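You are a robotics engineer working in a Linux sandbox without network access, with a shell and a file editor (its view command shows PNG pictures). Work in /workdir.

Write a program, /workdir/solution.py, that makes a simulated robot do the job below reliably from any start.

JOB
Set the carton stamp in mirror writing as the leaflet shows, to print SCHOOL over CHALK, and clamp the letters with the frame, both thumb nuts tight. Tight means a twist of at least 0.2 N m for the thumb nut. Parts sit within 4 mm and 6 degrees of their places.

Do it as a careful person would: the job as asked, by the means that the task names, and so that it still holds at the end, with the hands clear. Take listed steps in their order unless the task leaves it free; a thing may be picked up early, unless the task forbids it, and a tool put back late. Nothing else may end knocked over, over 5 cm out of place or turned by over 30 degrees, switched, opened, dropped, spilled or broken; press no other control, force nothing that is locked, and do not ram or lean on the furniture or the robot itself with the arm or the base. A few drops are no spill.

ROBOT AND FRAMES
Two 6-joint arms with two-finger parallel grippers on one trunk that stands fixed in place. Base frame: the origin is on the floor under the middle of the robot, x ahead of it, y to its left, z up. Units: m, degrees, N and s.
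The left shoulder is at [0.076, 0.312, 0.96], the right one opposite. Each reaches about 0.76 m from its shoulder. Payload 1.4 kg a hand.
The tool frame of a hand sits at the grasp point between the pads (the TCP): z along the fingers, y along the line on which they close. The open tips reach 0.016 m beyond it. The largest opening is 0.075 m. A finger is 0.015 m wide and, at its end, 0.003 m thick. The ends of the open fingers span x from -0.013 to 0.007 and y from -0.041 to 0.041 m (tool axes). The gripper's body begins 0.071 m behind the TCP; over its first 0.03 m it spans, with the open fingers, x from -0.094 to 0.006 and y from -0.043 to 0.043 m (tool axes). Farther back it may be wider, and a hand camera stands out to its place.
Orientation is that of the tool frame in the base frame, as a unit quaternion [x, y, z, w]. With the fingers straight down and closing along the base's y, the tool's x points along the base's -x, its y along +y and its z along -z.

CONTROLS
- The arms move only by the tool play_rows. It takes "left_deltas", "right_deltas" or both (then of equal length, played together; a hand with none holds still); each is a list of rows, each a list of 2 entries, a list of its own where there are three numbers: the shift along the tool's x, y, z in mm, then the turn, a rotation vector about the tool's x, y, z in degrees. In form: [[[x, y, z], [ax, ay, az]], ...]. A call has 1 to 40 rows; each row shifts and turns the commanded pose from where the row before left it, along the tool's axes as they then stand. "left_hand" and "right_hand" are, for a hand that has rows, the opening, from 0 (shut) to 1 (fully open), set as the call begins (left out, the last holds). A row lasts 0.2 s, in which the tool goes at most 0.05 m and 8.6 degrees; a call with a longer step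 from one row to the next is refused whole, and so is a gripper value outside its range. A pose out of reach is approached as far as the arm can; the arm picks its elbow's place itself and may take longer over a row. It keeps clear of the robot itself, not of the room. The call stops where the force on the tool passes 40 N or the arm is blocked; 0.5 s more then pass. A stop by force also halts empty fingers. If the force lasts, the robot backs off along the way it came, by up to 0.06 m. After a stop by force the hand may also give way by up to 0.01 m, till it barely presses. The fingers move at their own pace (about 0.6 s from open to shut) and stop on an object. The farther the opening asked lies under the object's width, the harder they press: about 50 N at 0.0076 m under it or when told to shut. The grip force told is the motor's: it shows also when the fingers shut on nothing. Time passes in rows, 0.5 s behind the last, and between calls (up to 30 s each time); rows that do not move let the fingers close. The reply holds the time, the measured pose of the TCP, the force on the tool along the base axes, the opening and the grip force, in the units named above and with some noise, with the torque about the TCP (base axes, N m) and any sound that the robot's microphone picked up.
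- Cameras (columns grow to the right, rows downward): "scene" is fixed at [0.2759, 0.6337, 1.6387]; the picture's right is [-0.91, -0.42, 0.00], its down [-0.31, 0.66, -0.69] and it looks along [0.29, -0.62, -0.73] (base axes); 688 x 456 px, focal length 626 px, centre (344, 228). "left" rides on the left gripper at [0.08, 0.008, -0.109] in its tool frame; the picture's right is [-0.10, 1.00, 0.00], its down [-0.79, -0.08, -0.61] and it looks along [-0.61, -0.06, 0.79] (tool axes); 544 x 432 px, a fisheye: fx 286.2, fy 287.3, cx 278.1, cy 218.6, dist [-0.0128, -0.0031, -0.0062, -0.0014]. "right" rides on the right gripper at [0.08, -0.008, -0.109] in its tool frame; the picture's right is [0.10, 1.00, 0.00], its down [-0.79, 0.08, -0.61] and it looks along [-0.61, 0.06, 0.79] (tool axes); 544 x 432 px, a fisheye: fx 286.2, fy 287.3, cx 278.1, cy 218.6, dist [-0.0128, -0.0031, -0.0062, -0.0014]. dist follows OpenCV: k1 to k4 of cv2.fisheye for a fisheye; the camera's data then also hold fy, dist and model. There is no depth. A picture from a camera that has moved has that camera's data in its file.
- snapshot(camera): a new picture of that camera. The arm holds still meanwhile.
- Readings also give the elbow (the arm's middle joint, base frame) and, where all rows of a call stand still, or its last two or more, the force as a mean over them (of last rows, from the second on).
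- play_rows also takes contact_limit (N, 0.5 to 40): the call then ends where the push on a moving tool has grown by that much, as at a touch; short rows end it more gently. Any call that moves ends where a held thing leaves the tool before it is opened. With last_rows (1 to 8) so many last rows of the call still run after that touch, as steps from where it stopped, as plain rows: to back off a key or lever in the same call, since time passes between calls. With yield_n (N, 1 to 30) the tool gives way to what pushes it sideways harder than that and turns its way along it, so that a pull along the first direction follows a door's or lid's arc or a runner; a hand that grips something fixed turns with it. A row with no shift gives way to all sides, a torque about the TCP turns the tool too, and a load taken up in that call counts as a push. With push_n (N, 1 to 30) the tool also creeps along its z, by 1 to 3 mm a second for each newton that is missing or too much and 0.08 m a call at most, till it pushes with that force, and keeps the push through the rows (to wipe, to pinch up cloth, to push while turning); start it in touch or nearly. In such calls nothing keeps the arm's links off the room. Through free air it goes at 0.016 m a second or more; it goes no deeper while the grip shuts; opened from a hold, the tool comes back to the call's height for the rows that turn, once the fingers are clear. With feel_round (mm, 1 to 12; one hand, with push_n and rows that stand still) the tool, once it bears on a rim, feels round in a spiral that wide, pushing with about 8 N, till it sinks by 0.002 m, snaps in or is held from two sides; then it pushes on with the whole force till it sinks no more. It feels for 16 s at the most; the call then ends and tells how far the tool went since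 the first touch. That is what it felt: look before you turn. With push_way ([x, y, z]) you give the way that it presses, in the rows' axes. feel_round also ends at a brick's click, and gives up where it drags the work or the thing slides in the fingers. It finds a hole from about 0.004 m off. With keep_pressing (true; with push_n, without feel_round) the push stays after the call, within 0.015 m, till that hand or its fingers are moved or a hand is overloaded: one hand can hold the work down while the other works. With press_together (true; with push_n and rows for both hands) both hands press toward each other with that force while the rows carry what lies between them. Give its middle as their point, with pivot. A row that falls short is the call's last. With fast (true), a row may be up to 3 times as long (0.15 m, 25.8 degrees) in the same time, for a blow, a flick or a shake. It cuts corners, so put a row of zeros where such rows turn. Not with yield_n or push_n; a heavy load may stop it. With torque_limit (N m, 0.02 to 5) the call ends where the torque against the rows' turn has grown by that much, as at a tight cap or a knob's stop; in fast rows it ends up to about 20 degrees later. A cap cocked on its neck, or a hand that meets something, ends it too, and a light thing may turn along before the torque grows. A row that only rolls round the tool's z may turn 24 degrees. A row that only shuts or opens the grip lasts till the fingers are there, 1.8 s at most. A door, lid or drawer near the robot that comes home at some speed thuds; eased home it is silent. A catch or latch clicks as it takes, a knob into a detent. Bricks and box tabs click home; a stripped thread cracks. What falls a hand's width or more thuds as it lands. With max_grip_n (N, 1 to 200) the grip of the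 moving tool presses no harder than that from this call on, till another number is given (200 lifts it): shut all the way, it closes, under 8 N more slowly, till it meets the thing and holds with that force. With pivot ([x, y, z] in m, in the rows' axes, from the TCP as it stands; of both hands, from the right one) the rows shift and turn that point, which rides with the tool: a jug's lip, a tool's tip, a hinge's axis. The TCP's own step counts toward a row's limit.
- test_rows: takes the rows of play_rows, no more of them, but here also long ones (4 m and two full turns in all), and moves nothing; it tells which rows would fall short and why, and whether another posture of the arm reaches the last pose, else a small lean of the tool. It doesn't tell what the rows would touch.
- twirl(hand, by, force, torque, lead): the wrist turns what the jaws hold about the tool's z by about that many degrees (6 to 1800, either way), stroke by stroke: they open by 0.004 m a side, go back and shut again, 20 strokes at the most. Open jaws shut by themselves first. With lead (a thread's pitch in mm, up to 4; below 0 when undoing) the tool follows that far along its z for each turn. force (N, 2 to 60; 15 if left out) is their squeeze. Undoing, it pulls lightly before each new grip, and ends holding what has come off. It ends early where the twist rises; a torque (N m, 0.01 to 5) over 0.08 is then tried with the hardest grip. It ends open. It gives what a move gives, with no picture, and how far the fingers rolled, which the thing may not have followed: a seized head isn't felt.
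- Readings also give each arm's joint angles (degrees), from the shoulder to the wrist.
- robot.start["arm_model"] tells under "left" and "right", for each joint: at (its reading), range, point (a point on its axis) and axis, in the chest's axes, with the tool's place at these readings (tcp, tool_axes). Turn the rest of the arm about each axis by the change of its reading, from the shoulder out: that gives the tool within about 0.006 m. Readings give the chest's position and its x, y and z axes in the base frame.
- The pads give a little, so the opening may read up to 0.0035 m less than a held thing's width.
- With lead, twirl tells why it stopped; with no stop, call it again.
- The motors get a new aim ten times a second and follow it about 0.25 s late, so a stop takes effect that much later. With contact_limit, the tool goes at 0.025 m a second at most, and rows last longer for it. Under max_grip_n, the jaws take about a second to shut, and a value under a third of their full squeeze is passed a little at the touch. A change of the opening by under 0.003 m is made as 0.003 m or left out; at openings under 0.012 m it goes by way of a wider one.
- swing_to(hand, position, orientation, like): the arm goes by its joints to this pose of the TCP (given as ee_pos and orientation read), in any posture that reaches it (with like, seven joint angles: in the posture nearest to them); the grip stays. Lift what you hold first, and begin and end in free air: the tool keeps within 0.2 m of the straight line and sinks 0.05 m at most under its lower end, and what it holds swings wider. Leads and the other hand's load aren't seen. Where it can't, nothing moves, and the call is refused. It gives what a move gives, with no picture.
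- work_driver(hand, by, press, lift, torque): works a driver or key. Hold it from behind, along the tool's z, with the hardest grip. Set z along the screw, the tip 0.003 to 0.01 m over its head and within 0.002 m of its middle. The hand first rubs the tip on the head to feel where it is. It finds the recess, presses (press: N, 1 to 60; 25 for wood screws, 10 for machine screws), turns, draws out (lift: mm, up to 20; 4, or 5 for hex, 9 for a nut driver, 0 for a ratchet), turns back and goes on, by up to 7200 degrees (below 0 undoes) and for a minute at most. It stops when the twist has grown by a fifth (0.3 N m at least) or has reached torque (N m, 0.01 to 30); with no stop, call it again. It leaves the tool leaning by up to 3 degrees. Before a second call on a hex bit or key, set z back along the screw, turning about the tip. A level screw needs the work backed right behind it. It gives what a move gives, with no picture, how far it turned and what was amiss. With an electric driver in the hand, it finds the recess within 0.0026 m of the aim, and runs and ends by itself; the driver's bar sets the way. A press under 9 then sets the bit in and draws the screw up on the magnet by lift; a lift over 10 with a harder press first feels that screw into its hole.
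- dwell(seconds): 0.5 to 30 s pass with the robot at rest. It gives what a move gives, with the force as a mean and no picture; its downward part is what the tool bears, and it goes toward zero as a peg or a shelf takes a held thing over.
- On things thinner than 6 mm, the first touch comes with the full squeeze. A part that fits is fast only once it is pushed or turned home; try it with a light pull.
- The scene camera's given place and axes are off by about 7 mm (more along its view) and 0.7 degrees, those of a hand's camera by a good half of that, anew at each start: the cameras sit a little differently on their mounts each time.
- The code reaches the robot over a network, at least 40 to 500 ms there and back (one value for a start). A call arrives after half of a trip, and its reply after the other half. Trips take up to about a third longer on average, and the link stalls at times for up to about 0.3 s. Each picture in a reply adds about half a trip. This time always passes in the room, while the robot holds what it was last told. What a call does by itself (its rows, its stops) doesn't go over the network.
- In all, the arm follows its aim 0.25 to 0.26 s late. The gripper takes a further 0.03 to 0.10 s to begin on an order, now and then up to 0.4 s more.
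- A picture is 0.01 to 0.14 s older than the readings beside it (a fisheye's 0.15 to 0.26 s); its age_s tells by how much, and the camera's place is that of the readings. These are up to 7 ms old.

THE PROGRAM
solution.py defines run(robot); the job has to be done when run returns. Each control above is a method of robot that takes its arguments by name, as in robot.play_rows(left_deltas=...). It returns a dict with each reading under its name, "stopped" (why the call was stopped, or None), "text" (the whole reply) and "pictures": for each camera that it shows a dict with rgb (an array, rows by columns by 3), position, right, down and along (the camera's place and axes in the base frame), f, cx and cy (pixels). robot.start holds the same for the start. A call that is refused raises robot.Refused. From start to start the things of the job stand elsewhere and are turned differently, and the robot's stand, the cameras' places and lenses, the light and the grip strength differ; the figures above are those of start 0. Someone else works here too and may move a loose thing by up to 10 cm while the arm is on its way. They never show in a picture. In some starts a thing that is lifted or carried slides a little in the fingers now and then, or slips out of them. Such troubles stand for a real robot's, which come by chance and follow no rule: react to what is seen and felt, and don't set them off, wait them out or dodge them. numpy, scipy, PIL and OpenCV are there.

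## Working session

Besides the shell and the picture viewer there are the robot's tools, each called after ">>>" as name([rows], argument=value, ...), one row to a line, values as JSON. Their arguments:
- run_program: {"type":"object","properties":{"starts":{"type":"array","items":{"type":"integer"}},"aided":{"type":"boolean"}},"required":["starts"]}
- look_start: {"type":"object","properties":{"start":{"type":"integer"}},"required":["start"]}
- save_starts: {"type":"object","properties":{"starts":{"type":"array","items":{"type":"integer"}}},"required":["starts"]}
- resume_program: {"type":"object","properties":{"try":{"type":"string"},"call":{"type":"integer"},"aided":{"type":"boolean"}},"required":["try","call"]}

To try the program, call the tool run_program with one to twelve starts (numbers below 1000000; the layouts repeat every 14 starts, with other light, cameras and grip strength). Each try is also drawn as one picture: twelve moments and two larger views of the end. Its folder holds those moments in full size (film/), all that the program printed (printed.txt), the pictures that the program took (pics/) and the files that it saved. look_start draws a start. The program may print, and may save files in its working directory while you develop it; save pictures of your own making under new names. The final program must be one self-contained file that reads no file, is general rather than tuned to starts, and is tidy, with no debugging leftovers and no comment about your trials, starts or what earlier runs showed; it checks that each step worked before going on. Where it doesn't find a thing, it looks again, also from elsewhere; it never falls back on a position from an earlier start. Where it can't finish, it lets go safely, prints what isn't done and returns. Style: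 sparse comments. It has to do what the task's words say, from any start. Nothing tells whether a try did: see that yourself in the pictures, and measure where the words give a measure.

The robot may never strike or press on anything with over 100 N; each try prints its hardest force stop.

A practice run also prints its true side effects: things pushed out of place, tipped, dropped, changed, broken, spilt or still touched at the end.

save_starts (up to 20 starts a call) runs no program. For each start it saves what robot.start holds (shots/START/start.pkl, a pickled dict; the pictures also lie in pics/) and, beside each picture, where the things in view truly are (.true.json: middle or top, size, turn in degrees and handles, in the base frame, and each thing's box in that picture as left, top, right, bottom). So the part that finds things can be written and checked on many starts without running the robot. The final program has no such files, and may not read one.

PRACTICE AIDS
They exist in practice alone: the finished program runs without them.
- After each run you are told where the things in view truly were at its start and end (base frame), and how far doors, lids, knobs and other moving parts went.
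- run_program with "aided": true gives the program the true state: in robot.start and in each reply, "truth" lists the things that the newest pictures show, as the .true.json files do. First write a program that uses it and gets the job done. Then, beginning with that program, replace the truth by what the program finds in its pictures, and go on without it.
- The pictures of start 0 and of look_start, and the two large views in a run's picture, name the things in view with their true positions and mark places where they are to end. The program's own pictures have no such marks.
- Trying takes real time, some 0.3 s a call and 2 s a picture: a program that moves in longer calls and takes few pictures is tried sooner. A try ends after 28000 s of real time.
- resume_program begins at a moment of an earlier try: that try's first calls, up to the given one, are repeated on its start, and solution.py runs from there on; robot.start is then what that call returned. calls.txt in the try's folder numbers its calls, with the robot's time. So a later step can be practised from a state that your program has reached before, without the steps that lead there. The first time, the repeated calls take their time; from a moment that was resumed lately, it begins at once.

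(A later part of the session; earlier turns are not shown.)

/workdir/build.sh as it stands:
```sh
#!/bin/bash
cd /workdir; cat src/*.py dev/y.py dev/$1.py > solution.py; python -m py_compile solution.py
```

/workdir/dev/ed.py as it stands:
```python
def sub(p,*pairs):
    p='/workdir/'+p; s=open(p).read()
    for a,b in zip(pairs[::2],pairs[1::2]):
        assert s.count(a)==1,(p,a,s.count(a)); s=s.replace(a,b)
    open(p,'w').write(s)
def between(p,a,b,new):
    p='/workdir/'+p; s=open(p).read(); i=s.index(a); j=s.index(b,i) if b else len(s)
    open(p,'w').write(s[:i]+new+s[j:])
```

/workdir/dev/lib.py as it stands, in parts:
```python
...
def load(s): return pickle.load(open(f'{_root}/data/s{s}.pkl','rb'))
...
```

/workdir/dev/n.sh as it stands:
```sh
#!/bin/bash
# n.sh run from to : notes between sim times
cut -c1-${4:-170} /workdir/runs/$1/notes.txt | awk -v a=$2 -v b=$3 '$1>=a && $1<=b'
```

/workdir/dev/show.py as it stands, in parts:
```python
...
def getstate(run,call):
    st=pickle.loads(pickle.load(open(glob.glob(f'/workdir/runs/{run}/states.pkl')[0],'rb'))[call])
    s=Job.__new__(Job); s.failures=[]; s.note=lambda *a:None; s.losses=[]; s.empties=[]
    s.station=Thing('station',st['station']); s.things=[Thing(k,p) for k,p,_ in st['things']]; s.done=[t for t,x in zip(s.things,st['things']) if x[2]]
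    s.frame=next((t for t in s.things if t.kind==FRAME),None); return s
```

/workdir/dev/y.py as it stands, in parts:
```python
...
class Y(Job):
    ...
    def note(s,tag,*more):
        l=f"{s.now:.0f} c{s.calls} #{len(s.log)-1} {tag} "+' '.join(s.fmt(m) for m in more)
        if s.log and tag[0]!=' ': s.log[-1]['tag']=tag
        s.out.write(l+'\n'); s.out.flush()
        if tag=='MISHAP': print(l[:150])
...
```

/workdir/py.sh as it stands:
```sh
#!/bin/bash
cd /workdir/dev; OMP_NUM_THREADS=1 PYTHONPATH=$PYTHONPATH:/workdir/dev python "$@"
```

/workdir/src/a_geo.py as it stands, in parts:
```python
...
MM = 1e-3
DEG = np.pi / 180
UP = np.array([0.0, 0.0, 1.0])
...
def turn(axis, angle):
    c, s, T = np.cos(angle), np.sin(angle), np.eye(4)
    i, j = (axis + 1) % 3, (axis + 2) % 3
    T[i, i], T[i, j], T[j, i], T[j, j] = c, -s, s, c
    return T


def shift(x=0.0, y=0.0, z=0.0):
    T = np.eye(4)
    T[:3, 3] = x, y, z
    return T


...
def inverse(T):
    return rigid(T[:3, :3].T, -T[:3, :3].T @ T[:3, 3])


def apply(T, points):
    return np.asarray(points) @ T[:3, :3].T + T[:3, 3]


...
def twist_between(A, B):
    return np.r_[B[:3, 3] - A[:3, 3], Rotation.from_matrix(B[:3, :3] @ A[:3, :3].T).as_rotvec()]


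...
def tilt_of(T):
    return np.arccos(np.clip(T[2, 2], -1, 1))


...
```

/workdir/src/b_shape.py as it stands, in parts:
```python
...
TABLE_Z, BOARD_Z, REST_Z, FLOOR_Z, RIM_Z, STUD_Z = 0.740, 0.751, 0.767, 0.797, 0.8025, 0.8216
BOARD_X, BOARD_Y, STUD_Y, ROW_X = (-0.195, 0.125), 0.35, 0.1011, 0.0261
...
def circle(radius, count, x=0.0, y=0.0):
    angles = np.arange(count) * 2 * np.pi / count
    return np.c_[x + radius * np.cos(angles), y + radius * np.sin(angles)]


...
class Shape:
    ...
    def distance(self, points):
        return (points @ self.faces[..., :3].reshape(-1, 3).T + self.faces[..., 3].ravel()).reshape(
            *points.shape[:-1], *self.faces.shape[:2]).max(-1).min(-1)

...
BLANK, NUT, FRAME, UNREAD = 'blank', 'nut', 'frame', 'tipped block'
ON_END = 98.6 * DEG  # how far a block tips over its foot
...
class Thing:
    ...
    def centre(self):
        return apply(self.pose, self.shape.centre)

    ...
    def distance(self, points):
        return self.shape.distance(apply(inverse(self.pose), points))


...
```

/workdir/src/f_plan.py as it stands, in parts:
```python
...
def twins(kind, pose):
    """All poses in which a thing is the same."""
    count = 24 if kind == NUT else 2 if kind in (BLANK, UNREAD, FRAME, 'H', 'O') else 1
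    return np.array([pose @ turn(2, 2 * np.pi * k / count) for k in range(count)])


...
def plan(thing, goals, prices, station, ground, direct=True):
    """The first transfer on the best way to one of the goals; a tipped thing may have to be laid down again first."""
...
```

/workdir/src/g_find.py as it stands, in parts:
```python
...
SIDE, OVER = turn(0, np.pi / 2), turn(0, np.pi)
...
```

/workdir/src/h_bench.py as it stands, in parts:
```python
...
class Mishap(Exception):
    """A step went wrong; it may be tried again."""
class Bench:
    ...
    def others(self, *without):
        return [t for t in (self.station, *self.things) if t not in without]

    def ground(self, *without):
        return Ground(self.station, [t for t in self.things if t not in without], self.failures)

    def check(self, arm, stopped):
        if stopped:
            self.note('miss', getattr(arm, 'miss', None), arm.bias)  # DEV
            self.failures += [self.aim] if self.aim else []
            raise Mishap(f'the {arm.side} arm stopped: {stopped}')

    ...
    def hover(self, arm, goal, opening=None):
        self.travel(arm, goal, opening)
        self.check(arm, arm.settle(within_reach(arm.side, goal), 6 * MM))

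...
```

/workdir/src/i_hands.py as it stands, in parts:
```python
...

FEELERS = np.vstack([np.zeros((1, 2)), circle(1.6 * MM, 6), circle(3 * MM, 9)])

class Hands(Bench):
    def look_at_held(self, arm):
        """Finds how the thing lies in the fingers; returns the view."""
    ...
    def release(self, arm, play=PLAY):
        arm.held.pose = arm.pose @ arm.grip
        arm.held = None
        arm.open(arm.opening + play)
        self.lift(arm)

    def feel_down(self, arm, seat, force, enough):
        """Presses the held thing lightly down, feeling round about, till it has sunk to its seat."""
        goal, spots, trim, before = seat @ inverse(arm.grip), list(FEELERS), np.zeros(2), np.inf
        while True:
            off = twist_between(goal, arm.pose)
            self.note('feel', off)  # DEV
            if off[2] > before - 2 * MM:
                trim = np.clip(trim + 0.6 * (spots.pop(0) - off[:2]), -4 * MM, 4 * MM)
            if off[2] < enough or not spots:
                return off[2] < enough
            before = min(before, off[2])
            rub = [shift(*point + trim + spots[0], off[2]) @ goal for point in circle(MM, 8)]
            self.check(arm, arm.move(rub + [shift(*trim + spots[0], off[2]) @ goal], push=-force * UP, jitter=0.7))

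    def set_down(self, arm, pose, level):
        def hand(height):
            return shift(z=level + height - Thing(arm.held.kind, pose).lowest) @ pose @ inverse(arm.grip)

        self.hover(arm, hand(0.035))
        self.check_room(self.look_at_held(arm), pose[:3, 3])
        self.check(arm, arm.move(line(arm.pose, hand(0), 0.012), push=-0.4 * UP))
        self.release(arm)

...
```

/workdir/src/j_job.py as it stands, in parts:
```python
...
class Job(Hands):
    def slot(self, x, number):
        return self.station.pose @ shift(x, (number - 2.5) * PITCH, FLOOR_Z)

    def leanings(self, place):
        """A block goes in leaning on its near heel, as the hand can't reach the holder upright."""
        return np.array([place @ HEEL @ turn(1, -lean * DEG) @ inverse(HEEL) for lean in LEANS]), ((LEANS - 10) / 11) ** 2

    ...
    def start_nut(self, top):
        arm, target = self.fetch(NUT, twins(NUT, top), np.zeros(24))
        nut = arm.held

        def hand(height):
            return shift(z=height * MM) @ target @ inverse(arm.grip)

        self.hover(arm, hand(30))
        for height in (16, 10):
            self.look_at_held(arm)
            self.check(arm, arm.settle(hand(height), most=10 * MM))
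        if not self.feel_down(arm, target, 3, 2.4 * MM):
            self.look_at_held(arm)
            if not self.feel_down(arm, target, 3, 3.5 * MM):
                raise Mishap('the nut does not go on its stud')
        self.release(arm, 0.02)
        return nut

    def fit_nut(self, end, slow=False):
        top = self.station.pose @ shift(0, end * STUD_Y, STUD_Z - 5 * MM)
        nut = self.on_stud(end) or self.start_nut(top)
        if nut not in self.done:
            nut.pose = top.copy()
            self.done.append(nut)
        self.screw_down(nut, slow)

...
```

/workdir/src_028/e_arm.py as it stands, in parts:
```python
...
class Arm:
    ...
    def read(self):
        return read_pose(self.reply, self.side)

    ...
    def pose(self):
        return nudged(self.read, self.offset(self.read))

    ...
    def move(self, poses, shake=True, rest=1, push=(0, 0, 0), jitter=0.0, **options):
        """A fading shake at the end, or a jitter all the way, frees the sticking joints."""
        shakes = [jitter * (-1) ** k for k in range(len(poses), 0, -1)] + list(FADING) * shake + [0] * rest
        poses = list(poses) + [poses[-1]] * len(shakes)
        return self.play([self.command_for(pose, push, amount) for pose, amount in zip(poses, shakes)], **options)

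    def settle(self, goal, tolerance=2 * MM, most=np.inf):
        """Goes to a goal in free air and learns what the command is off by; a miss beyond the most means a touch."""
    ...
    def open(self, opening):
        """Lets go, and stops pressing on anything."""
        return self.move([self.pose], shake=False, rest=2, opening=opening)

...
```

```bash
cd /workdir && cat > /tmp/e.py <<'E'
exec(open('/workdir/dev/ed.py').read())
sub('src/i_hands.py',"np.vstack([np.zeros((1, 2)), circle(1.6 * MM, 6), circle(3 * MM, 9)])","np.vstack([np.zeros((3, 2)), circle(1.3 * MM, 5), circle(2.6 * MM, 8)])")
between('src/i_hands.py',"        goal, spots, trim, before =","    def set_down(",'''        spots, trim, before = list(FEELERS), np.zeros(2), np.inf
        while True:
            stalled = (arm.pose @ arm.grip - seat)[2, 3] > max(enough, before - 2 * MM)
            if stalled:
                self.look_at_held(arm)
            goal, off = seat @ inverse(arm.grip), twist_between(seat, arm.pose @ arm.grip)
            self.note('feel', off)  # DEV
            if stalled:
                trim = np.clip(trim + 0.6 * (spots.pop(0) - off[:2]), -4 * MM, 4 * MM)
            if off[2] < enough or not spots:
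                return
            before = min(before, off[2])
            rub = [shift(*point + trim + spots[0], off[2]) @ goal for point in circle(MM, 8)]
            self.check(arm, arm.move(rub + [shift(*trim + spots[0], off[2]) @ goal], push=-force * UP, jitter=0.7))

''')
between('src/j_job.py',"        self.hover(arm, hand(30))","    def fit_nut(",'''        self.hover(arm, hand(30))
        for _ in range(3):
            for height in (16, 10):
                self.look_at_held(arm)
                self.check(arm, arm.settle(hand(height), most=10 * MM))
            self.check(arm, arm.move([hand(4)]))
            self.feel_down(arm, target, 2.5, 2 * MM)
            self.look_at_held(arm)
            if nut.pose[2, 3] < target[2, 3] + 2.2 * MM:
                self.release(arm, 0.02)
                return nut
        raise Mishap('the nut does not go on its stud')

''')
E
python /tmp/e.py; grep -E "MISHAP" runs/02[1-9]*/notes.txt | cut -c1-150 | grep -v -E "no hand can take|there is no"; cat > /tmp/p.py <<'E'
from show import *
rng=np.random.default_rng(int(sys.argv[1]))
for run in sys.argv[2:]:
  calls=list(pickle.load(open(f'/workdir/runs/{run}/states.pkl','rb')))
  for n in range(22):
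    isnut=n%3==0
    j=getstate(run,calls[-2 if isnut else 7]); 
    while True:
        kind=NUT if isnut else 'K'
        rest=[np.eye(4),SIDE,OVER,inverse(SIDE),turn(1,ON_END),turn(1,-ON_END)][rng.integers(3 if isnut else 6)]
        t=Thing(kind,turn(2,rng.uniform(0,6.3))@rest); xy=rng.uniform((-.18,-.16),(.11,.16))
        t.pose=j.station.pose@shift(*xy-t.centre[:2],BOARD_Z-t.lowest+.0001)@t.pose
        if all(o.distance(np.vstack([apply(t.pose,t.shape.corners),t.centre])).min()>0 for o in j.others()): break
    t0=time.time(); top=j.station.pose@shift(0,-STUD_Y,STUD_Z-5*MM)
    s=plan(t,*((twins(NUT,top),np.zeros(24)) if isnut else j.leanings(j.slot(-ROW_X,4))),j.station,j.ground())
    print(run,kind,(xy*1e3).round(),round(tilt_of(t.pose)/DEG),round(time.time()-t0),s and round(s.cost,1),flush=True)
E
(./py.sh /tmp/p.py 1 029_start20 027_start12 > /tmp/o1 &  ./py.sh /tmp/p.py 2 029_start9 027_start1 > /tmp/o2; wait); cat /tmp/o1 /tmp/o2 | grep -c . ; cat /tmp/o1 /tmp/o2 | grep None
```

```text
runs/021_start3/notes.txt:348 c143 #43 MISHAP the O does not sit in its place
runs/021_start3/notes.txt:861 c365 #89 MISHAP the nut is not on its stud
runs/021_start3/notes.txt:908 c379 #93 MISHAP the left arm stopped: something is in the way
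runs/021_start3/notes.txt:1258 c519 #106 MISHAP the left arm stopped: something is in the way
runs/021_start3/notes.txt:1434 c594 #124 MISHAP the nut is not on its stud
runs/021_start3/notes.txt:1585 c643 #146 MISHAP the left arm stopped: the pose is out of reach
runs/021_start3/notes.txt:1762 c699 #171 MISHAP the left arm stopped: the pose is out of reach
runs/021_start3/notes.txt:1875 c738 #188 MISHAP the right arm stopped: the pose is out of reach
runs/021_start3/notes.txt:1966 c772 #203 MISHAP the right arm stopped: the pose is out of reach
runs/021_start3/notes.txt:2051 c809 #212 MISHAP the nut is not on its stud
runs/021_start3/notes.txt:2155 c847 #229 MISHAP the right arm stopped: the pose is out of reach
runs/021_start8/notes.txt:454 c178 #57 MISHAP the O has slid in the fingers
runs/021_start8/notes.txt:624 c258 #75 MISHAP the A is not where it was
runs/021_start8/notes.txt:1018 c420 #109 MISHAP the nut is not on its stud
runs/021_start8/notes.txt:1133 c458 #125 MISHAP the left arm stopped: the pose is out of reach
runs/021_start8/notes.txt:1221 c491 #139 MISHAP the right arm stopped: the pose is out of reach
runs/021_start8/notes.txt:1356 c540 #151 MISHAP the nut is not on its stud
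runs/021_start8/notes.txt:1484 c587 #163 MISHAP the nut is not on its stud
runs/021_start8/notes.txt:1575 c620 #177 MISHAP the right arm stopped: the pose is out of reach
runs/021_start8/notes.txt:1702 c665 #189 MISHAP the nut is not on its stud
runs/027_start1/notes.txt:219 c77 #36 MISHAP the right arm stopped: something is in the way
runs/027_start1/notes.txt:1199 c501 #100 MISHAP the left arm stopped: something is in the way
runs/027_start12/notes.txt:369 c88 #44 MISHAP the S is not where it was
runs/027_start12/notes.txt:1439 c533 #108 MISHAP the right arm stopped: the pose is out of reach
runs/027_start12/notes.txt:1443 c535 #108 MISHAP the right arm stopped: the pose is out of reach
runs/027_start12/notes.txt:1451 c540 #109 MISHAP the right arm stopped: the pose is out of reach
runs/027_start12/notes.txt:1460 c545 #110 MISHAP the right arm stopped: the pose is out of reach
runs/027_start12/notes.txt:1468 c550 #111 MISHAP the right arm stopped: the pose is out of reach
runs/027_start12/notes.txt:1476 c555 #112 MISHAP the right arm stopped: the pose is out of reach
runs/027_start12/notes.txt:1485 c560 #113 MISHAP the right arm stopped: the pose is out of reach
runs/028_start13/notes.txt:170 c57 #29 MISHAP the C is not where it was
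runs/028_start13/notes.txt:698 c284 #75 MISHAP the left arm stopped: something is in the way
runs/028_start4/notes.txt:524 c139 #64 MISHAP the S has slid in the fingers
runs/028_start4/notes.txt:1366 c490 #135 MISHAP the frame does not sit on the holder
runs/028_start5/notes.txt:305 c111 #44 MISHAP the H is not where it was
runs/028_start5/notes.txt:577 c226 #66 MISHAP the A is not where it was
runs/029_start14/notes.txt:134 c35 #23 MISHAP the S is not where it was
runs/029_start14/notes.txt:983 c345 #84 MISHAP the right arm stopped: stopped in row 6 (right hand): the held thing left the tool; the commanded pose 
runs/029_start16/notes.txt:423 c83 #44 MISHAP the S is not where it was
runs/029_start20/notes.txt:804 c285 #74 MISHAP the K is not where it was
runs/029_start20/notes.txt:1563 c551 #103 MISHAP the nut is not on its stud
88
029_start20 K [  38. -113.] 90 3 None
029_start20 nut [ 48. -99.] 90 1 None
029_start20 K [74. -9.] 90 2 None
029_start20 nut [77. 51.] 90 1 None
029_start20 K [-178.  -76.] 99 3 None
027_start12 K [-100. -117.] 99 4 None
027_start12 K [-129.  -99.] 0 4 None
027_start12 K [ 77. -59.] 180 5 None
027_start12 K [-146. -124.] 99 3 None
027_start12 nut [54. 92.] 90 2 None
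029_start9 K [101.  59.] 99 2 None
029_start9 nut [66. 46.] 0 0 None
029_start9 K [79. 36.] 180 3 None
029_start9 K [-117. -128.] 99 2 None
029_start9 nut [89. 91.] 0 0 None
029_start9 K [-161. -101.] 99 4 None
029_start9 K [-50.  97.] 90 4 None
027_start1 nut [83. 55.] 90 1 None
027_start1 nut [-67.  22.] 180 2 None
027_start1 K [-109.  -10.] 0 2 None
027_start1 K [ -43. -102.] 90 3 None
027_start1 K [107. 148.] 99 1 None
027_start1 K [-161. -106.] 99 3 None
027_start1 K [-100.  -26.] 99 3 None
027_start1 nut [  33. -141.] 180 1 None
027_start1 K [-127.   76.] 99 3 None
```

```bash
cd /workdir && ./build.sh full
```

```text
(no output)
```

>>> run_program(starts=[15,17,18,19,21,22,10,11,26,27])

```text
start 15: the program ran to its end; ended at 2063 s after 835 calls; force stops 0; side effects: none; picture: runs/030_start15/film.png
truly, at the start (base frame, m): letter s block middle [0.641, -0.172, 0.766], turned -100.0 degrees; letter c block middle [0.466, 0.165, 0.766], turned 87.0 degrees; letter h block middle [0.587, -0.234, 0.766], turned 174.0 degrees; letter o block middle [0.561, 0.181, 0.766], turned 32.0 degrees; letter o block middle [0.47, -0.2, 0.766], turned -90.0 degrees; letter l block middle [0.465, 0.362, 0.755], turned 97.0 degrees; letter c block middle [0.547, 0.229, 0.766], turned -79.0 degrees; letter h block middle [0.648, -0.248, 0.766], turned 3.0 degrees; letter a block middle [0.602, -0.311, 0.766], turned -172.0 degrees; letter l block middle [0.496, 0.206, 0.766], turned -178.0 degrees; letter k block middle [0.592, 0.306, 0.766], turned -35.0 degrees; blank block middle [0.69, 0.245, 0.764], turned -37.0 degrees; clamp frame middle [0.47, -0.02, 0.771], turned -90.0 degrees; thumb nut middle [0.558, 0.343, 0.752], turned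 175.0 degrees; thumb nut middle [0.51, -0.38, 0.752], turned -50.0 degrees; letter e block middle [0.54, -0.26, 0.766], turned -90.0 degrees
truly, at the end (base frame, m): letter s block middle [0.63, -0.07, 0.812], turned -90.0 degrees; letter c block middle [0.63, -0.051, 0.812], turned -90.0 degrees; letter h block middle [0.63, -0.031, 0.812], turned -90.0 degrees; letter o block middle [0.631, -0.011, 0.812], turned -90.0 degrees; letter o block middle [0.631, 0.009, 0.812], turned -91.0 degrees; letter l block middle [0.579, -0.009, 0.812], turned -91.0 degrees; letter c block middle [0.579, -0.069, 0.812], turned -91.0 degrees; letter h block middle [0.579, -0.05, 0.812], turned 89.0 degrees; letter a block middle [0.579, -0.029, 0.812], turned -91.0 degrees; letter l block middle [0.631, 0.029, 0.812], turned -91.0 degrees; letter k block middle [0.58, 0.011, 0.812], turned -91.0 degrees; blank block middle [0.58, 0.03, 0.81], turned -91.0 degrees; clamp frame middle [0.605, -0.021, 0.807], turned -90.0 degrees; thumb nut middle [0.606, 0.081, 0.818], turned -46.0 degrees; thumb nut middle [0.604, -0.121, 0.818], turned -14.0 degrees; letter e block middle [0.54, -0.26, 0.766], turned -90.0 degrees
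320 c81 #39 MISHAP the right arm stopped: something is in the way
558 c178 #57 MISHAP the O is not where it was
1978 c788 #163 MISHAP the fingers missed the nut
finished 2063.3 835 168 3048

start 17: the program ran to its end; ended at 2122 s after 725 calls; force stops 0; side effects: none; picture: runs/030_start17/film.png
truly, at the start (base frame, m): letter s block middle [0.588, -0.271, 0.766], turned -8.0 degrees; letter c block middle [0.532, 0.303, 0.766], turned -7.0 degrees; letter h block middle [0.651, -0.189, 0.766], turned 48.0 degrees; letter o block middle [0.487, 0.32, 0.766], turned 27.0 degrees; letter o block middle [0.408, -0.201, 0.766], turned 9.0 degrees; letter l block middle [0.447, 0.201, 0.766], turned -86.0 degrees; letter c block middle [0.631, 0.225, 0.766], turned -159.0 degrees; letter h block middle [0.637, -0.261, 0.766], turned -20.0 degrees; letter a block middle [0.566, -0.362, 0.766], turned 38.0 degrees; letter l block middle [0.517, 0.37, 0.755], turned -21.0 degrees; letter k block middle [0.606, 0.313, 0.766], turned 96.0 degrees; blank block middle [0.483, 0.252, 0.764], turned 82.0 degrees; clamp frame middle [0.42, -0.02, 0.771], turned -90.0 degrees; thumb nut middle [0.473, 0.368, 0.747], turned 19.0 degrees; thumb nut middle [0.406, -0.353, 0.758], turned 58.0 degrees; letter e block middle [0.49, -0.26, 0.766], turned -90.0 degrees
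truly, at the end (base frame, m): letter s block middle [0.58, -0.071, 0.812], turned -91.0 degrees; letter c block middle [0.529, -0.07, 0.812], turned -91.0 degrees; letter h block middle [0.529, -0.05, 0.812], turned 89.0 degrees; letter o block middle [0.581, 0.008, 0.812], turned -91.0 degrees; letter o block middle [0.581, -0.011, 0.812], turned 89.0 degrees; letter l block middle [0.581, 0.028, 0.812], turned -91.0 degrees; letter c block middle [0.58, -0.051, 0.812], turned -91.0 degrees; letter h block middle [0.581, -0.031, 0.812], turned 89.0 degrees; letter a block middle [0.529, -0.031, 0.812], turned -91.0 degrees; letter l block middle [0.53, -0.011, 0.812], turned -91.0 degrees; letter k block middle [0.53, 0.009, 0.812], turned -91.0 degrees; blank block middle [0.53, 0.03, 0.81], turned -90.0 degrees; clamp frame middle [0.555, -0.021, 0.807], turned -90.0 degrees; thumb nut middle [0.556, 0.081, 0.818], turned -26.0 degrees; thumb nut middle [0.554, -0.121, 0.818], turned -37.0 degrees; letter e block middle [0.49, -0.26, 0.766], turned -90.0 degrees
320 c97 #35 MISHAP the H is not where it was
finished 2121.3 725 135 2885

start 18: the program ran to its end; ended at 1988 s after 800 calls; force stops 0; side effects: none; picture: runs/030_start18/film.png
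truly, at the start (base frame, m): letter s block middle [0.585, -0.317, 0.766], turned 97.0 degrees; letter c block middle [0.676, 0.054, 0.766], turned -28.0 degrees; letter h block middle [0.481, -0.338, 0.766], turned 87.0 degrees; letter o block middle [0.478, 0.229, 0.755], turned -59.0 degrees; letter o block middle [0.692, -0.287, 0.766], turned 15.0 degrees; letter l block middle [0.575, 0.204, 0.755], turned -174.0 degrees; letter c block middle [0.47, 0.07, 0.766], turned -90.0 degrees; letter h block middle [0.487, -0.388, 0.766], turned 103.0 degrees; letter a block middle [0.446, -0.465, 0.766], turned 98.0 degrees; letter l block middle [0.523, 0.056, 0.766], turned 2.0 degrees; letter k block middle [0.693, 0.001, 0.766], turned 49.0 degrees; blank block middle [0.54, 0.203, 0.75], turned 38.0 degrees; clamp frame middle [0.47, -0.17, 0.771], turned -90.0 degrees; thumb nut middle [0.656, 0.157, 0.758], turned -49.0 degrees; thumb nut middle [0.665, -0.455, 0.758], turned 148.0 degrees; letter e block middle [0.54, -0.41, 0.766], turned -90.0 degrees
truly, at the end (base frame, m): letter s block middle [0.631, -0.221, 0.812], turned -91.0 degrees; letter c block middle [0.631, -0.201, 0.812], turned -91.0 degrees; letter h block middle [0.579, -0.201, 0.812], turned -91.0 degrees; letter o block middle [0.632, -0.142, 0.812], turned -91.0 degrees; letter o block middle [0.632, -0.162, 0.812], turned 89.0 degrees; letter l block middle [0.58, -0.161, 0.812], turned -91.0 degrees; letter c block middle [0.579, -0.22, 0.812], turned -91.0 degrees; letter h block middle [0.632, -0.181, 0.812], turned -91.0 degrees; letter a block middle [0.58, -0.181, 0.812], turned -91.0 degrees; letter l block middle [0.632, -0.122, 0.812], turned -91.0 degrees; letter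 k block middle [0.58, -0.141, 0.812], turned -91.0 degrees; blank block middle [0.58, -0.121, 0.81], turned -91.0 degrees; clamp frame middle [0.606, -0.172, 0.807], turned -91.0 degrees; thumb nut middle [0.606, -0.069, 0.818], turned -77.0 degrees; thumb nut middle [0.604, -0.271, 0.818], turned 108.0 degrees; letter e block middle [0.54, -0.41, 0.766], turned -90.0 degrees
340 c122 #42 MISHAP the right arm stopped: something is in the way
724 c280 #71 MISHAP the A does not sit in its place
finished 1988.0 800 142 2642

start 19: the program did not end by itself; ended at 91 s after 31 calls; force stops 0; side effects: none; picture: runs/030_start19/film.png
truly, at the start (base frame, m): letter s block middle [0.49, -0.166, 0.766], turned -111.0 degrees; letter c block middle [0.588, 0.259, 0.766], turned 97.0 degrees; letter h block middle [0.596, -0.053, 0.766], turned 115.0 degrees; letter o block middle [0.471, 0.173, 0.766], turned 60.0 degrees; letter o block middle [0.506, -0.278, 0.766], turned 155.0 degrees; letter l block middle [0.446, 0.281, 0.766], turned 71.0 degrees; letter c block middle [0.534, 0.269, 0.766], turned -177.0 degrees; letter h block middle [0.377, -0.267, 0.766], turned -38.0 degrees; letter a block middle [0.422, -0.398, 0.755], turned 25.0 degrees; letter l block middle [0.368, 0.364, 0.75], turned 69.0 degrees; letter k block middle [0.543, 0.366, 0.75], turned -130.0 degrees; blank block middle [0.351, 0.237, 0.764], turned 64.0 degrees; clamp frame middle [0.37, -0.02, 0.771], turned -90.0 degrees; thumb nut middle [0.537, 0.173, 0.758], turned 120.0 degrees; thumb nut middle [0.576, -0.333, 0.758], turned 156.0 degrees; letter e block middle [0.44, -0.26, 0.766], turned -90.0 degrees
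truly, at the end (base frame, m): letter s block middle [0.49, -0.166, 0.766], turned -111.0 degrees; letter c block middle [0.588, 0.259, 0.766], turned 97.0 degrees; letter h block middle [0.596, -0.053, 0.766], turned 115.0 degrees; letter o block middle [0.471, 0.173, 0.766], turned 60.0 degrees; letter o block middle [0.506, -0.278, 0.766], turned 155.0 degrees; letter l block middle [0.446, 0.281, 0.766], turned 71.0 degrees; letter c block middle [0.534, 0.269, 0.766], turned -177.0 degrees; letter h block middle [0.377, -0.267, 0.766], turned -38.0 degrees; letter a block middle [0.422, -0.398, 0.755], turned 25.0 degrees; letter l block middle [0.368, 0.364, 0.75], turned 69.0 degrees; letter k block middle [0.543, 0.366, 0.75], turned -130.0 degrees; blank block middle [0.351, 0.237, 0.764], turned 64.0 degrees; clamp frame middle [0.37, -0.02, 0.771], turned -90.0 degrees; thumb nut middle [0.537, 0.173, 0.758], turned 120.0 degrees; thumb nut middle [0.576, -0.333, 0.758], turned 156.0 degrees; letter e block middle [0.44, -0.26, 0.766], turned -90.0 degrees

start 21: the program ran to its end; ended at 2873 s after 728 calls; force stops 0; side effects: type c on the floor; picture: runs/030_start21/film.png
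truly, at the start (base frame, m): letter s block middle [0.708, -0.237, 0.766], turned 99.0 degrees; letter c block middle [0.673, 0.152, 0.766], turned 118.0 degrees; letter h block middle [0.707, -0.29, 0.766], turned 36.0 degrees; letter o block middle [0.65, 0.097, 0.766], turned 39.0 degrees; letter o block middle [0.499, -0.318, 0.766], turned 69.0 degrees; letter l block middle [0.493, 0.063, 0.766], turned -159.0 degrees; letter c block middle [0.476, 0.228, 0.766], turned -8.0 degrees; letter h block middle [0.48, -0.371, 0.766], turned 178.0 degrees; letter a block middle [0.432, -0.494, 0.755], turned -180.0 degrees; letter l block middle [0.547, 0.125, 0.766], turned 124.0 degrees; letter k block middle [0.589, 0.263, 0.754], turned 162.0 degrees; blank block middle [0.497, 0.126, 0.764], turned -177.0 degrees; clamp frame middle [0.47, -0.12, 0.771], turned -90.0 degrees; thumb nut middle [0.539, 0.071, 0.758], turned -160.0 degrees; thumb nut middle [0.489, -0.444, 0.758], turned 10.0 degrees; letter r block middle [0.54, -0.3, 0.766], turned 0.0 degrees
truly, at the end (base frame, m): letter s block middle [0.63, -0.171, 0.812], turned -90.0 degrees; letter c block middle [0.411, -0.175, 0.01], turned -90.0 degrees; letter h block middle [0.63, -0.131, 0.812], turned 90.0 degrees; letter o block middle [0.631, -0.092, 0.812], turned 90.0 degrees; letter o block middle [0.631, -0.112, 0.812], turned 90.0 degrees; letter l block middle [0.63, -0.069, 0.812], turned -90.0 degrees; letter c block middle [0.63, -0.151, 0.812], turned -90.0 degrees; letter h block middle [0.48, -0.371, 0.766], turned 178.0 degrees; letter a block middle [0.432, -0.494, 0.755], turned -180.0 degrees; letter l block middle [0.547, 0.125, 0.766], turned 124.0 degrees; letter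 k block middle [0.589, 0.263, 0.754], turned 162.0 degrees; blank block middle [0.497, 0.126, 0.764], turned -177.0 degrees; clamp frame middle [0.47, -0.12, 0.771], turned -90.0 degrees; thumb nut middle [0.539, 0.071, 0.758], turned -160.0 degrees; thumb nut middle [0.489, -0.444, 0.758], turned 10.0 degrees; letter e block middle [0.54, -0.36, 0.766], turned -90.0 degrees
335 c97 #39 MISHAP the C is not where it was
2354 c625 #250 MISHAP there is no C that a hand can take
2445 c637 #254 MISHAP the blank is not where it was
2447 c638 #254 MISHAP there is no C that a hand can take
2501 c648 #258 MISHAP the tipped block has shifted
2504 c649 #258 MISHAP there is no C that a hand can take
2525 c656 #261 MISHAP there is no C that a hand can take
2867 c726 #293 MISHAP the tipped block has shifted
GAVE UP the tipped block has shifted ['setting the C', 'setting the H', 'setting the A', 'setting the L', 'setting the K', 'setting the blank', 'laying the frame on', 'tightening the thumb nuts']

start 22: the program ran to its end; ended at 1827 s after 667 calls; force stops 0; side effects: none; picture: runs/030_start22/film.png
truly, at the start (base frame, m): letter s block middle [0.645, -0.109, 0.766], turned -98.0 degrees; letter c block middle [0.532, 0.21, 0.766], turned -72.0 degrees; letter h block middle [0.616, -0.238, 0.766], turned -160.0 degrees; letter o block middle [0.441, 0.216, 0.766], turned 73.0 degrees; letter o block middle [0.536, -0.316, 0.766], turned -169.0 degrees; letter l block middle [0.507, 0.111, 0.766], turned -107.0 degrees; letter c block middle [0.561, 0.101, 0.766], turned -54.0 degrees; letter h block middle [0.435, -0.223, 0.766], turned -175.0 degrees; letter a block middle [0.452, -0.441, 0.76], turned -145.0 degrees; letter l block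 middle [0.629, 0.196, 0.766], turned -70.0 degrees; letter k block middle [0.398, 0.309, 0.75], turned 119.0 degrees; blank block middle [0.424, 0.104, 0.764], turned 122.0 degrees; clamp frame middle [0.42, -0.07, 0.771], turned -90.0 degrees; thumb nut middle [0.495, 0.275, 0.758], turned 4.0 degrees; thumb nut middle [0.519, -0.403, 0.758], turned -14.0 degrees; letter e block middle [0.49, -0.31, 0.766], turned -90.0 degrees
truly, at the end (base frame, m): letter s block middle [0.58, -0.121, 0.812], turned -91.0 degrees; letter c block middle [0.58, -0.101, 0.812], turned -91.0 degrees; letter h block middle [0.581, -0.081, 0.812], turned -91.0 degrees; letter o block middle [0.581, -0.042, 0.812], turned -91.0 degrees; letter o block middle [0.581, -0.062, 0.812], turned -91.0 degrees; letter l block middle [0.582, -0.022, 0.812], turned -91.0 degrees; letter c block middle [0.529, -0.12, 0.812], turned -91.0 degrees; letter h block middle [0.529, -0.101, 0.812], turned -91.0 degrees; letter a block middle [0.529, -0.081, 0.812], turned -91.0 degrees; letter l block middle [0.529, -0.061, 0.812], turned -91.0 degrees; letter k block middle [0.529, -0.041, 0.812], turned -91.0 degrees; blank block middle [0.53, -0.021, 0.81], turned 89.0 degrees; clamp frame middle [0.554, -0.072, 0.807], turned -90.0 degrees; thumb nut middle [0.556, 0.03, 0.818], turned -22.0 degrees; thumb nut middle [0.554, -0.172, 0.818], turned -58.0 degrees; letter e block middle [0.49, -0.31, 0.766], turned -90.0 degrees
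376 c109 #41 MISHAP something has been moved
634 c213 #60 MISHAP the A is not where it was
finished 1826.9 667 118 2430

start 10: the program ran to its end; ended at 1600 s after 672 calls; force stops 0; side effects: none; picture: runs/030_start10/film.png
truly, at the start (base frame, m): letter s block middle [0.513, -0.248, 0.766], turned 98.0 degrees; letter c block middle [0.54, 0.148, 0.766], turned -9.0 degrees; letter h block middle [0.598, -0.142, 0.766], turned -78.0 degrees; letter o block middle [0.477, 0.359, 0.755], turned -74.0 degrees; letter o block middle [0.565, -0.268, 0.766], turned 7.0 degrees; letter l block middle [0.451, 0.275, 0.766], turned -78.0 degrees; letter c block middle [0.585, 0.191, 0.766], turned -123.0 degrees; letter h block middle [0.594, -0.02, 0.766], turned -157.0 degrees; letter a block middle [0.43, -0.366, 0.766], turned -12.0 degrees; letter l block middle [0.376, 0.215, 0.766], turned 152.0 degrees; letter k block middle [0.461, 0.173, 0.766], turned 50.0 degrees; blank block middle [0.416, 0.375, 0.753], turned 71.0 degrees; clamp frame middle [0.37, -0.02, 0.771], turned -90.0 degrees; thumb nut middle [0.589, 0.277, 0.758], turned -93.0 degrees; thumb nut middle [0.526, -0.362, 0.758], turned 46.0 degrees; letter e block middle [0.44, -0.26, 0.766], turned -90.0 degrees
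truly, at the end (base frame, m): letter s block middle [0.53, -0.071, 0.812], turned -91.0 degrees; letter c block middle [0.53, -0.051, 0.812], turned -91.0 degrees; letter h block middle [0.53, -0.032, 0.812], turned -91.0 degrees; letter o block middle [0.531, 0.008, 0.812], turned -91.0 degrees; letter o block middle [0.531, -0.012, 0.812], turned 89.0 degrees; letter l block middle [0.479, -0.011, 0.812], turned -91.0 degrees; letter c block middle [0.479, -0.07, 0.812], turned -91.0 degrees; letter h block middle [0.479, -0.05, 0.812], turned -91.0 degrees; letter a block middle [0.479, -0.031, 0.812], turned -91.0 degrees; letter l block middle [0.531, 0.028, 0.812], turned -91.0 degrees; letter k block middle [0.479, 0.009, 0.812], turned -91.0 degrees; blank block middle [0.48, 0.029, 0.81], turned -91.0 degrees; clamp frame middle [0.504, -0.021, 0.807], turned -91.0 degrees; thumb nut middle [0.506, 0.08, 0.818], turned -178.0 degrees; thumb nut middle [0.504, -0.122, 0.818], turned 18.0 degrees; letter e block middle [0.44, -0.26, 0.766], turned -90.0 degrees
finished 1599.9 672 117 2173

start 11: the program ran to its end; ended at 1570 s after 659 calls; force stops 0; side effects: none; picture: runs/030_start11/film.png
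truly, at the start (base frame, m): letter s block middle [0.649, -0.267, 0.766], turned 24.0 degrees; letter c block middle [0.414, 0.306, 0.755], turned -154.0 degrees; letter h block middle [0.637, -0.22, 0.766], turned -70.0 degrees; letter o block middle [0.625, 0.087, 0.766], turned 148.0 degrees; letter o block middle [0.447, -0.251, 0.766], turned 61.0 degrees; letter l block middle [0.503, 0.121, 0.766], turned -30.0 degrees; letter c block middle [0.569, 0.272, 0.766], turned -56.0 degrees; letter h block middle [0.428, -0.294, 0.766], turned -94.0 degrees; letter a block middle [0.338, -0.371, 0.755], turned -102.0 degrees; letter l block middle [0.453, 0.086, 0.766], turned -3.0 degrees; letter k block middle [0.621, 0.14, 0.766], turned 130.0 degrees; blank block middle [0.465, 0.238, 0.764], turned 165.0 degrees; clamp frame middle [0.42, -0.07, 0.771], turned -90.0 degrees; thumb nut middle [0.467, 0.302, 0.747], turned -27.0 degrees; thumb nut middle [0.416, -0.403, 0.758], turned 44.0 degrees; letter e block middle [0.49, -0.31, 0.766], turned -90.0 degrees
truly, at the end (base frame, m): letter s block middle [0.58, -0.12, 0.812], turned -91.0 degrees; letter c block middle [0.529, -0.12, 0.812], turned -91.0 degrees; letter h block middle [0.529, -0.1, 0.812], turned -90.0 degrees; letter o block middle [0.581, -0.041, 0.812], turned -91.0 degrees; letter o block middle [0.581, -0.061, 0.812], turned 89.0 degrees; letter l block middle [0.581, -0.021, 0.812], turned -91.0 degrees; letter c block middle [0.58, -0.101, 0.812], turned -91.0 degrees; letter h block middle [0.58, -0.081, 0.812], turned -91.0 degrees; letter a block middle [0.529, -0.08, 0.812], turned -90.0 degrees; letter l block middle [0.529, -0.06, 0.812], turned -90.0 degrees; letter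 k block middle [0.529, -0.041, 0.812], turned -90.0 degrees; blank block middle [0.529, -0.02, 0.81], turned 90.0 degrees; clamp frame middle [0.554, -0.069, 0.807], turned -90.0 degrees; thumb nut middle [0.556, 0.031, 0.818], turned -44.0 degrees; thumb nut middle [0.554, -0.171, 0.818], turned -59.0 degrees; letter e block middle [0.49, -0.31, 0.766], turned -90.0 degrees
417 c159 #47 MISHAP the O is not where it was
finished 1570.2 659 109 2113

start 26: the program ran to its end; ended at 1986 s after 698 calls; force stops 0; side effects: none; picture: runs/030_start26/film.png
truly, at the start (base frame, m): letter s block middle [0.606, -0.066, 0.766], turned 157.0 degrees; letter c block middle [0.518, 0.181, 0.766], turned 144.0 degrees; letter h block middle [0.546, -0.366, 0.766], turned -15.0 degrees; letter o block middle [0.6, 0.044, 0.766], turned 148.0 degrees; letter o block middle [0.597, -0.322, 0.766], turned 52.0 degrees; letter l block middle [0.573, 0.108, 0.766], turned 158.0 degrees; letter c block middle [0.593, 0.163, 0.766], turned -101.0 degrees; letter h block middle [0.355, -0.342, 0.766], turned -92.0 degrees; letter a block middle [0.474, -0.444, 0.766], turned -126.0 degrees; letter l block middle [0.362, 0.22, 0.766], turned 47.0 degrees; letter k block middle [0.469, 0.132, 0.766], turned 4.0 degrees; blank block middle [0.515, 0.246, 0.758], turned -47.0 degrees; clamp frame middle [0.37, -0.12, 0.771], turned -90.0 degrees; thumb nut middle [0.459, 0.244, 0.747], turned 124.0 degrees; thumb nut middle [0.287, -0.435, 0.752], turned -95.0 degrees; carton stamp mount middle [0.505, -0.12, 0.787], turned -90.0 degrees
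truly, at the end (base frame, m): letter s block middle [0.53, -0.171, 0.812], turned -91.0 degrees; letter c block middle [0.479, -0.17, 0.812], turned -91.0 degrees; letter h block middle [0.531, -0.131, 0.812], turned 89.0 degrees; letter o block middle [0.531, -0.111, 0.812], turned 89.0 degrees; letter o block middle [0.531, -0.092, 0.812], turned 89.0 degrees; letter l block middle [0.532, -0.071, 0.812], turned -90.0 degrees; letter c block middle [0.531, -0.151, 0.812], turned -91.0 degrees; letter h block middle [0.479, -0.151, 0.812], turned -91.0 degrees; letter a block middle [0.479, -0.131, 0.812], turned -91.0 degrees; letter l block middle [0.479, -0.111, 0.812], turned -91.0 degrees; letter k block middle [0.48, -0.091, 0.812], turned -91.0 degrees; blank block middle [0.48, -0.07, 0.81], turned -90.0 degrees; clamp frame middle [0.505, -0.12, 0.807], turned -90.0 degrees; thumb nut middle [0.506, -0.019, 0.818], turned 61.0 degrees; thumb nut middle [0.504, -0.221, 0.818], turned -121.0 degrees; letter e block middle [0.44, -0.36, 0.766], turned -90.0 degrees
finished 1986.2 698 132 2588

start 27: the program ran to its end; ended at 1917 s after 727 calls; force stops 0; side effects: none; picture: runs/030_start27/film.png
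truly, at the start (base frame, m): letter s block middle [0.56, -0.35, 0.766], turned -90.0 degrees; letter c block middle [0.537, 0.141, 0.766], turned 151.0 degrees; letter h block middle [0.544, -0.427, 0.766], turned 157.0 degrees; letter o block middle [0.51, 0.042, 0.766], turned -132.0 degrees; letter o block middle [0.43, -0.319, 0.766], turned -136.0 degrees; letter l block middle [0.444, 0.23, 0.755], turned 90.0 degrees; letter c block middle [0.533, 0.095, 0.766], turned -96.0 degrees; letter h block middle [0.626, -0.367, 0.766], turned -166.0 degrees; letter a block middle [0.586, -0.499, 0.766], turned -89.0 degrees; letter l block middle [0.634, 0.062, 0.766], turned 158.0 degrees; letter k block middle [0.631, 0.002, 0.766], turned -42.0 degrees; blank block middle [0.505, 0.199, 0.758], turned -168.0 degrees; clamp frame middle [0.42, -0.17, 0.771], turned -90.0 degrees; thumb nut middle [0.404, 0.17, 0.758], turned 133.0 degrees; thumb nut middle [0.515, -0.559, 0.747], turned 156.0 degrees; letter e block middle [0.49, -0.41, 0.766], turned -90.0 degrees
truly, at the end (base frame, m): letter s block middle [0.58, -0.221, 0.812], turned -90.0 degrees; letter c block middle [0.529, -0.22, 0.812], turned -91.0 degrees; letter h block middle [0.581, -0.181, 0.812], turned -90.0 degrees; letter o block middle [0.581, -0.161, 0.812], turned -90.0 degrees; letter o block middle [0.581, -0.142, 0.812], turned 90.0 degrees; letter l block middle [0.529, -0.161, 0.812], turned -91.0 degrees; letter c block middle [0.58, -0.201, 0.812], turned -90.0 degrees; letter h block middle [0.529, -0.2, 0.812], turned -91.0 degrees; letter a block middle [0.529, -0.18, 0.812], turned -91.0 degrees; letter l block middle [0.581, -0.122, 0.812], turned -90.0 degrees;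 letter k block middle [0.53, -0.141, 0.812], turned -91.0 degrees; blank block middle [0.53, -0.121, 0.81], turned 90.0 degrees; clamp frame middle [0.555, -0.169, 0.807], turned -90.0 degrees; thumb nut middle [0.556, -0.069, 0.818], turned 41.0 degrees; thumb nut middle [0.554, -0.271, 0.818], turned 116.0 degrees; letter e block middle [0.49, -0.41, 0.766], turned -90.0 degrees
282 c92 #36 MISHAP the H has slid in the fingers
finished 1916.9 727 142 2751
```

```bash
cd /workdir; ls runs/030_start19; cat runs/030_start19/printed.txt; tail -22 runs/030_start19/notes.txt | cut -c1-150; tail -3 runs/030_start19/calls.txt; echo; dev/n.sh 030_start21 280 900 150 | grep -v -E 'inspect0|doubt' | head -70
```

```text
calls.txt
film
film.png
notes.txt
pics
printed.txt
solution.py
3 c3 #-1 station 0.87
49 c24 #-1 mount left 0.82
49 c24 #-1 mount right 0.85
49 c24 #9 drift [30 -41] 0.67 0.75 0.67 0.64 0.77 0.72 0.66 0.71 0.67 0.73
49 c24 #19 drift [0 -0] 0.67 0.75 0.68 0.64 0.77 0.72 0.66 0.70 0.66 0.74
49 c24 #19 found S m0.76 e138 (-15,-146,766) y-21 t1
49 c24 #19 found E m0.77 e196 (-65,-240,766) y1 t1
49 c24 #19 found O m0.78 e145 (1,-258,766) y-114 t1
49 c24 #19 found A m0.81 e102 (-82,-377,755) y116 t1
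49 c24 #19 found H m0.80 e204 (-128,-247,766) y-127 t1
49 c24 #19 found nut m0.83 e78 (71,-313,759) y2 t0
49 c24 #19 found C m0.76 e133 (29,290,766) y-86 t1
49 c24 #19 found nut m0.79 e97 (32,194,759) y1 t0
49 c24 #19 found O m0.71 e158 (-34,194,766) y151 t1
49 c24 #19 found R m0.74 e130 (-65,-180,766) y90 t1
49 c24 #19 found C m0.69 e110 (83,280,766) y-172 t1
49 c24 #19 found L m0.71 e74 (-59,301,766) y161 t0
49 c24 #19 found H m0.70 e119 (91,-33,766) y25 t1
49 c24 #19 doubt 1.74
29 86.3 s snapshot
30 91.0 s play_rows
31 91.1 s snapshot

296 c94 #38 inspect blank m0.52 e26 (-146,276,764) y87 t0
296 c94 #38 plan C m0.78 e93 (-130,349,767) y83 t0 left False 1.48
335 c97 #39 pick C m0.05 e-34 (-135,365,767) y86 t1 [-5.3 15.5 0.7 0.1 -0.4 3.0] 0.87 -1.90 0.27
335 c97 #39 MISHAP the C is not where it was
359 c104 #42 inspect nut m0.31 e-12 (-94,344,750) y24 t108
403 c110 #45 inspect blank m0.54 e31 (-146,276,765) y87 t0
446 c116 #48 inspect blank m0.56 e35 (-146,276,765) y87 t0
446 c116 #48 found blank m0.56 e35 (-146,276,765) y87 t0
488 c122 #51 inspect blank m0.54 e31 (-146,276,764) y-93 t1
531 c128 #54 inspect nut m0.28 e-21 (-248,398,753) y-85 t90
557 c134 #57 inspect blank m0.40 e1 (-183,347,760) y50 t74
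630 c155 #67 found O m0.77 e186 (-106,-198,766) y159 t1
630 c155 #67 found nut m0.86 e83 (-116,-324,759) y-0 t0
630 c155 #67 found E m0.77 e188 (-65,-241,766) y0 t0
630 c155 #67 found A m0.83 e77 (-173,-374,755) y-90 t0
630 c155 #67 found L m0.69 e131 (-58,246,766) y-145 t1
630 c155 #67 found R m0.77 e181 (-65,-180,766) y90 t1
630 c155 #67 found L m0.58 e84 (-112,183,766) y-69 t0
630 c155 #67 found H m0.75 e90 (103,-170,766) y-53 t1
630 c155 #67 found H m0.80 e159 (-125,-251,766) y89 t1
630 c155 #67 found O m0.72 e115 (45,217,766) y128 t1
630 c155 #67 found nut m0.70 e64 (-66,191,759) y-0 t0
660 c162 #70 inspect K m0.60 e66 (-16,382,755) y73 t98
660 c162 #70 found K m0.60 e66 (-16,382,755) y73 t98
679 c163 #70   >> heard: thud
690 c168 #73 inspect blank m0.73 e69 (-108,246,764) y-87 t0
690 c168 #73 found blank m0.73 e69 (-108,246,764) y-87 t0
712 c174 #76 inspect C m0.73 e119 (-146,276,766) y87 t0
712 c174 #76 found C m0.73 e119 (-146,276,766) y87 t0
725 c180 #79 inspect O m0.78 e139 (45,217,766) y129 t1
746 c187 #82 inspect blank m0.47 e15 (144,-83,765) y96 t138
796 c194 #85 inspect blank m0.31 e-13 (-27,409,760) y5 t121
822 c201 #88 inspect A m0.46 e22 (-179,-373,760) y-91 t5
822 c201 #88 found A m0.46 e22 (-179,-373,760) y-91 t5
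851 c207 #91 inspect blank m0.46 e8 (-188,39,756) y83 t123
```

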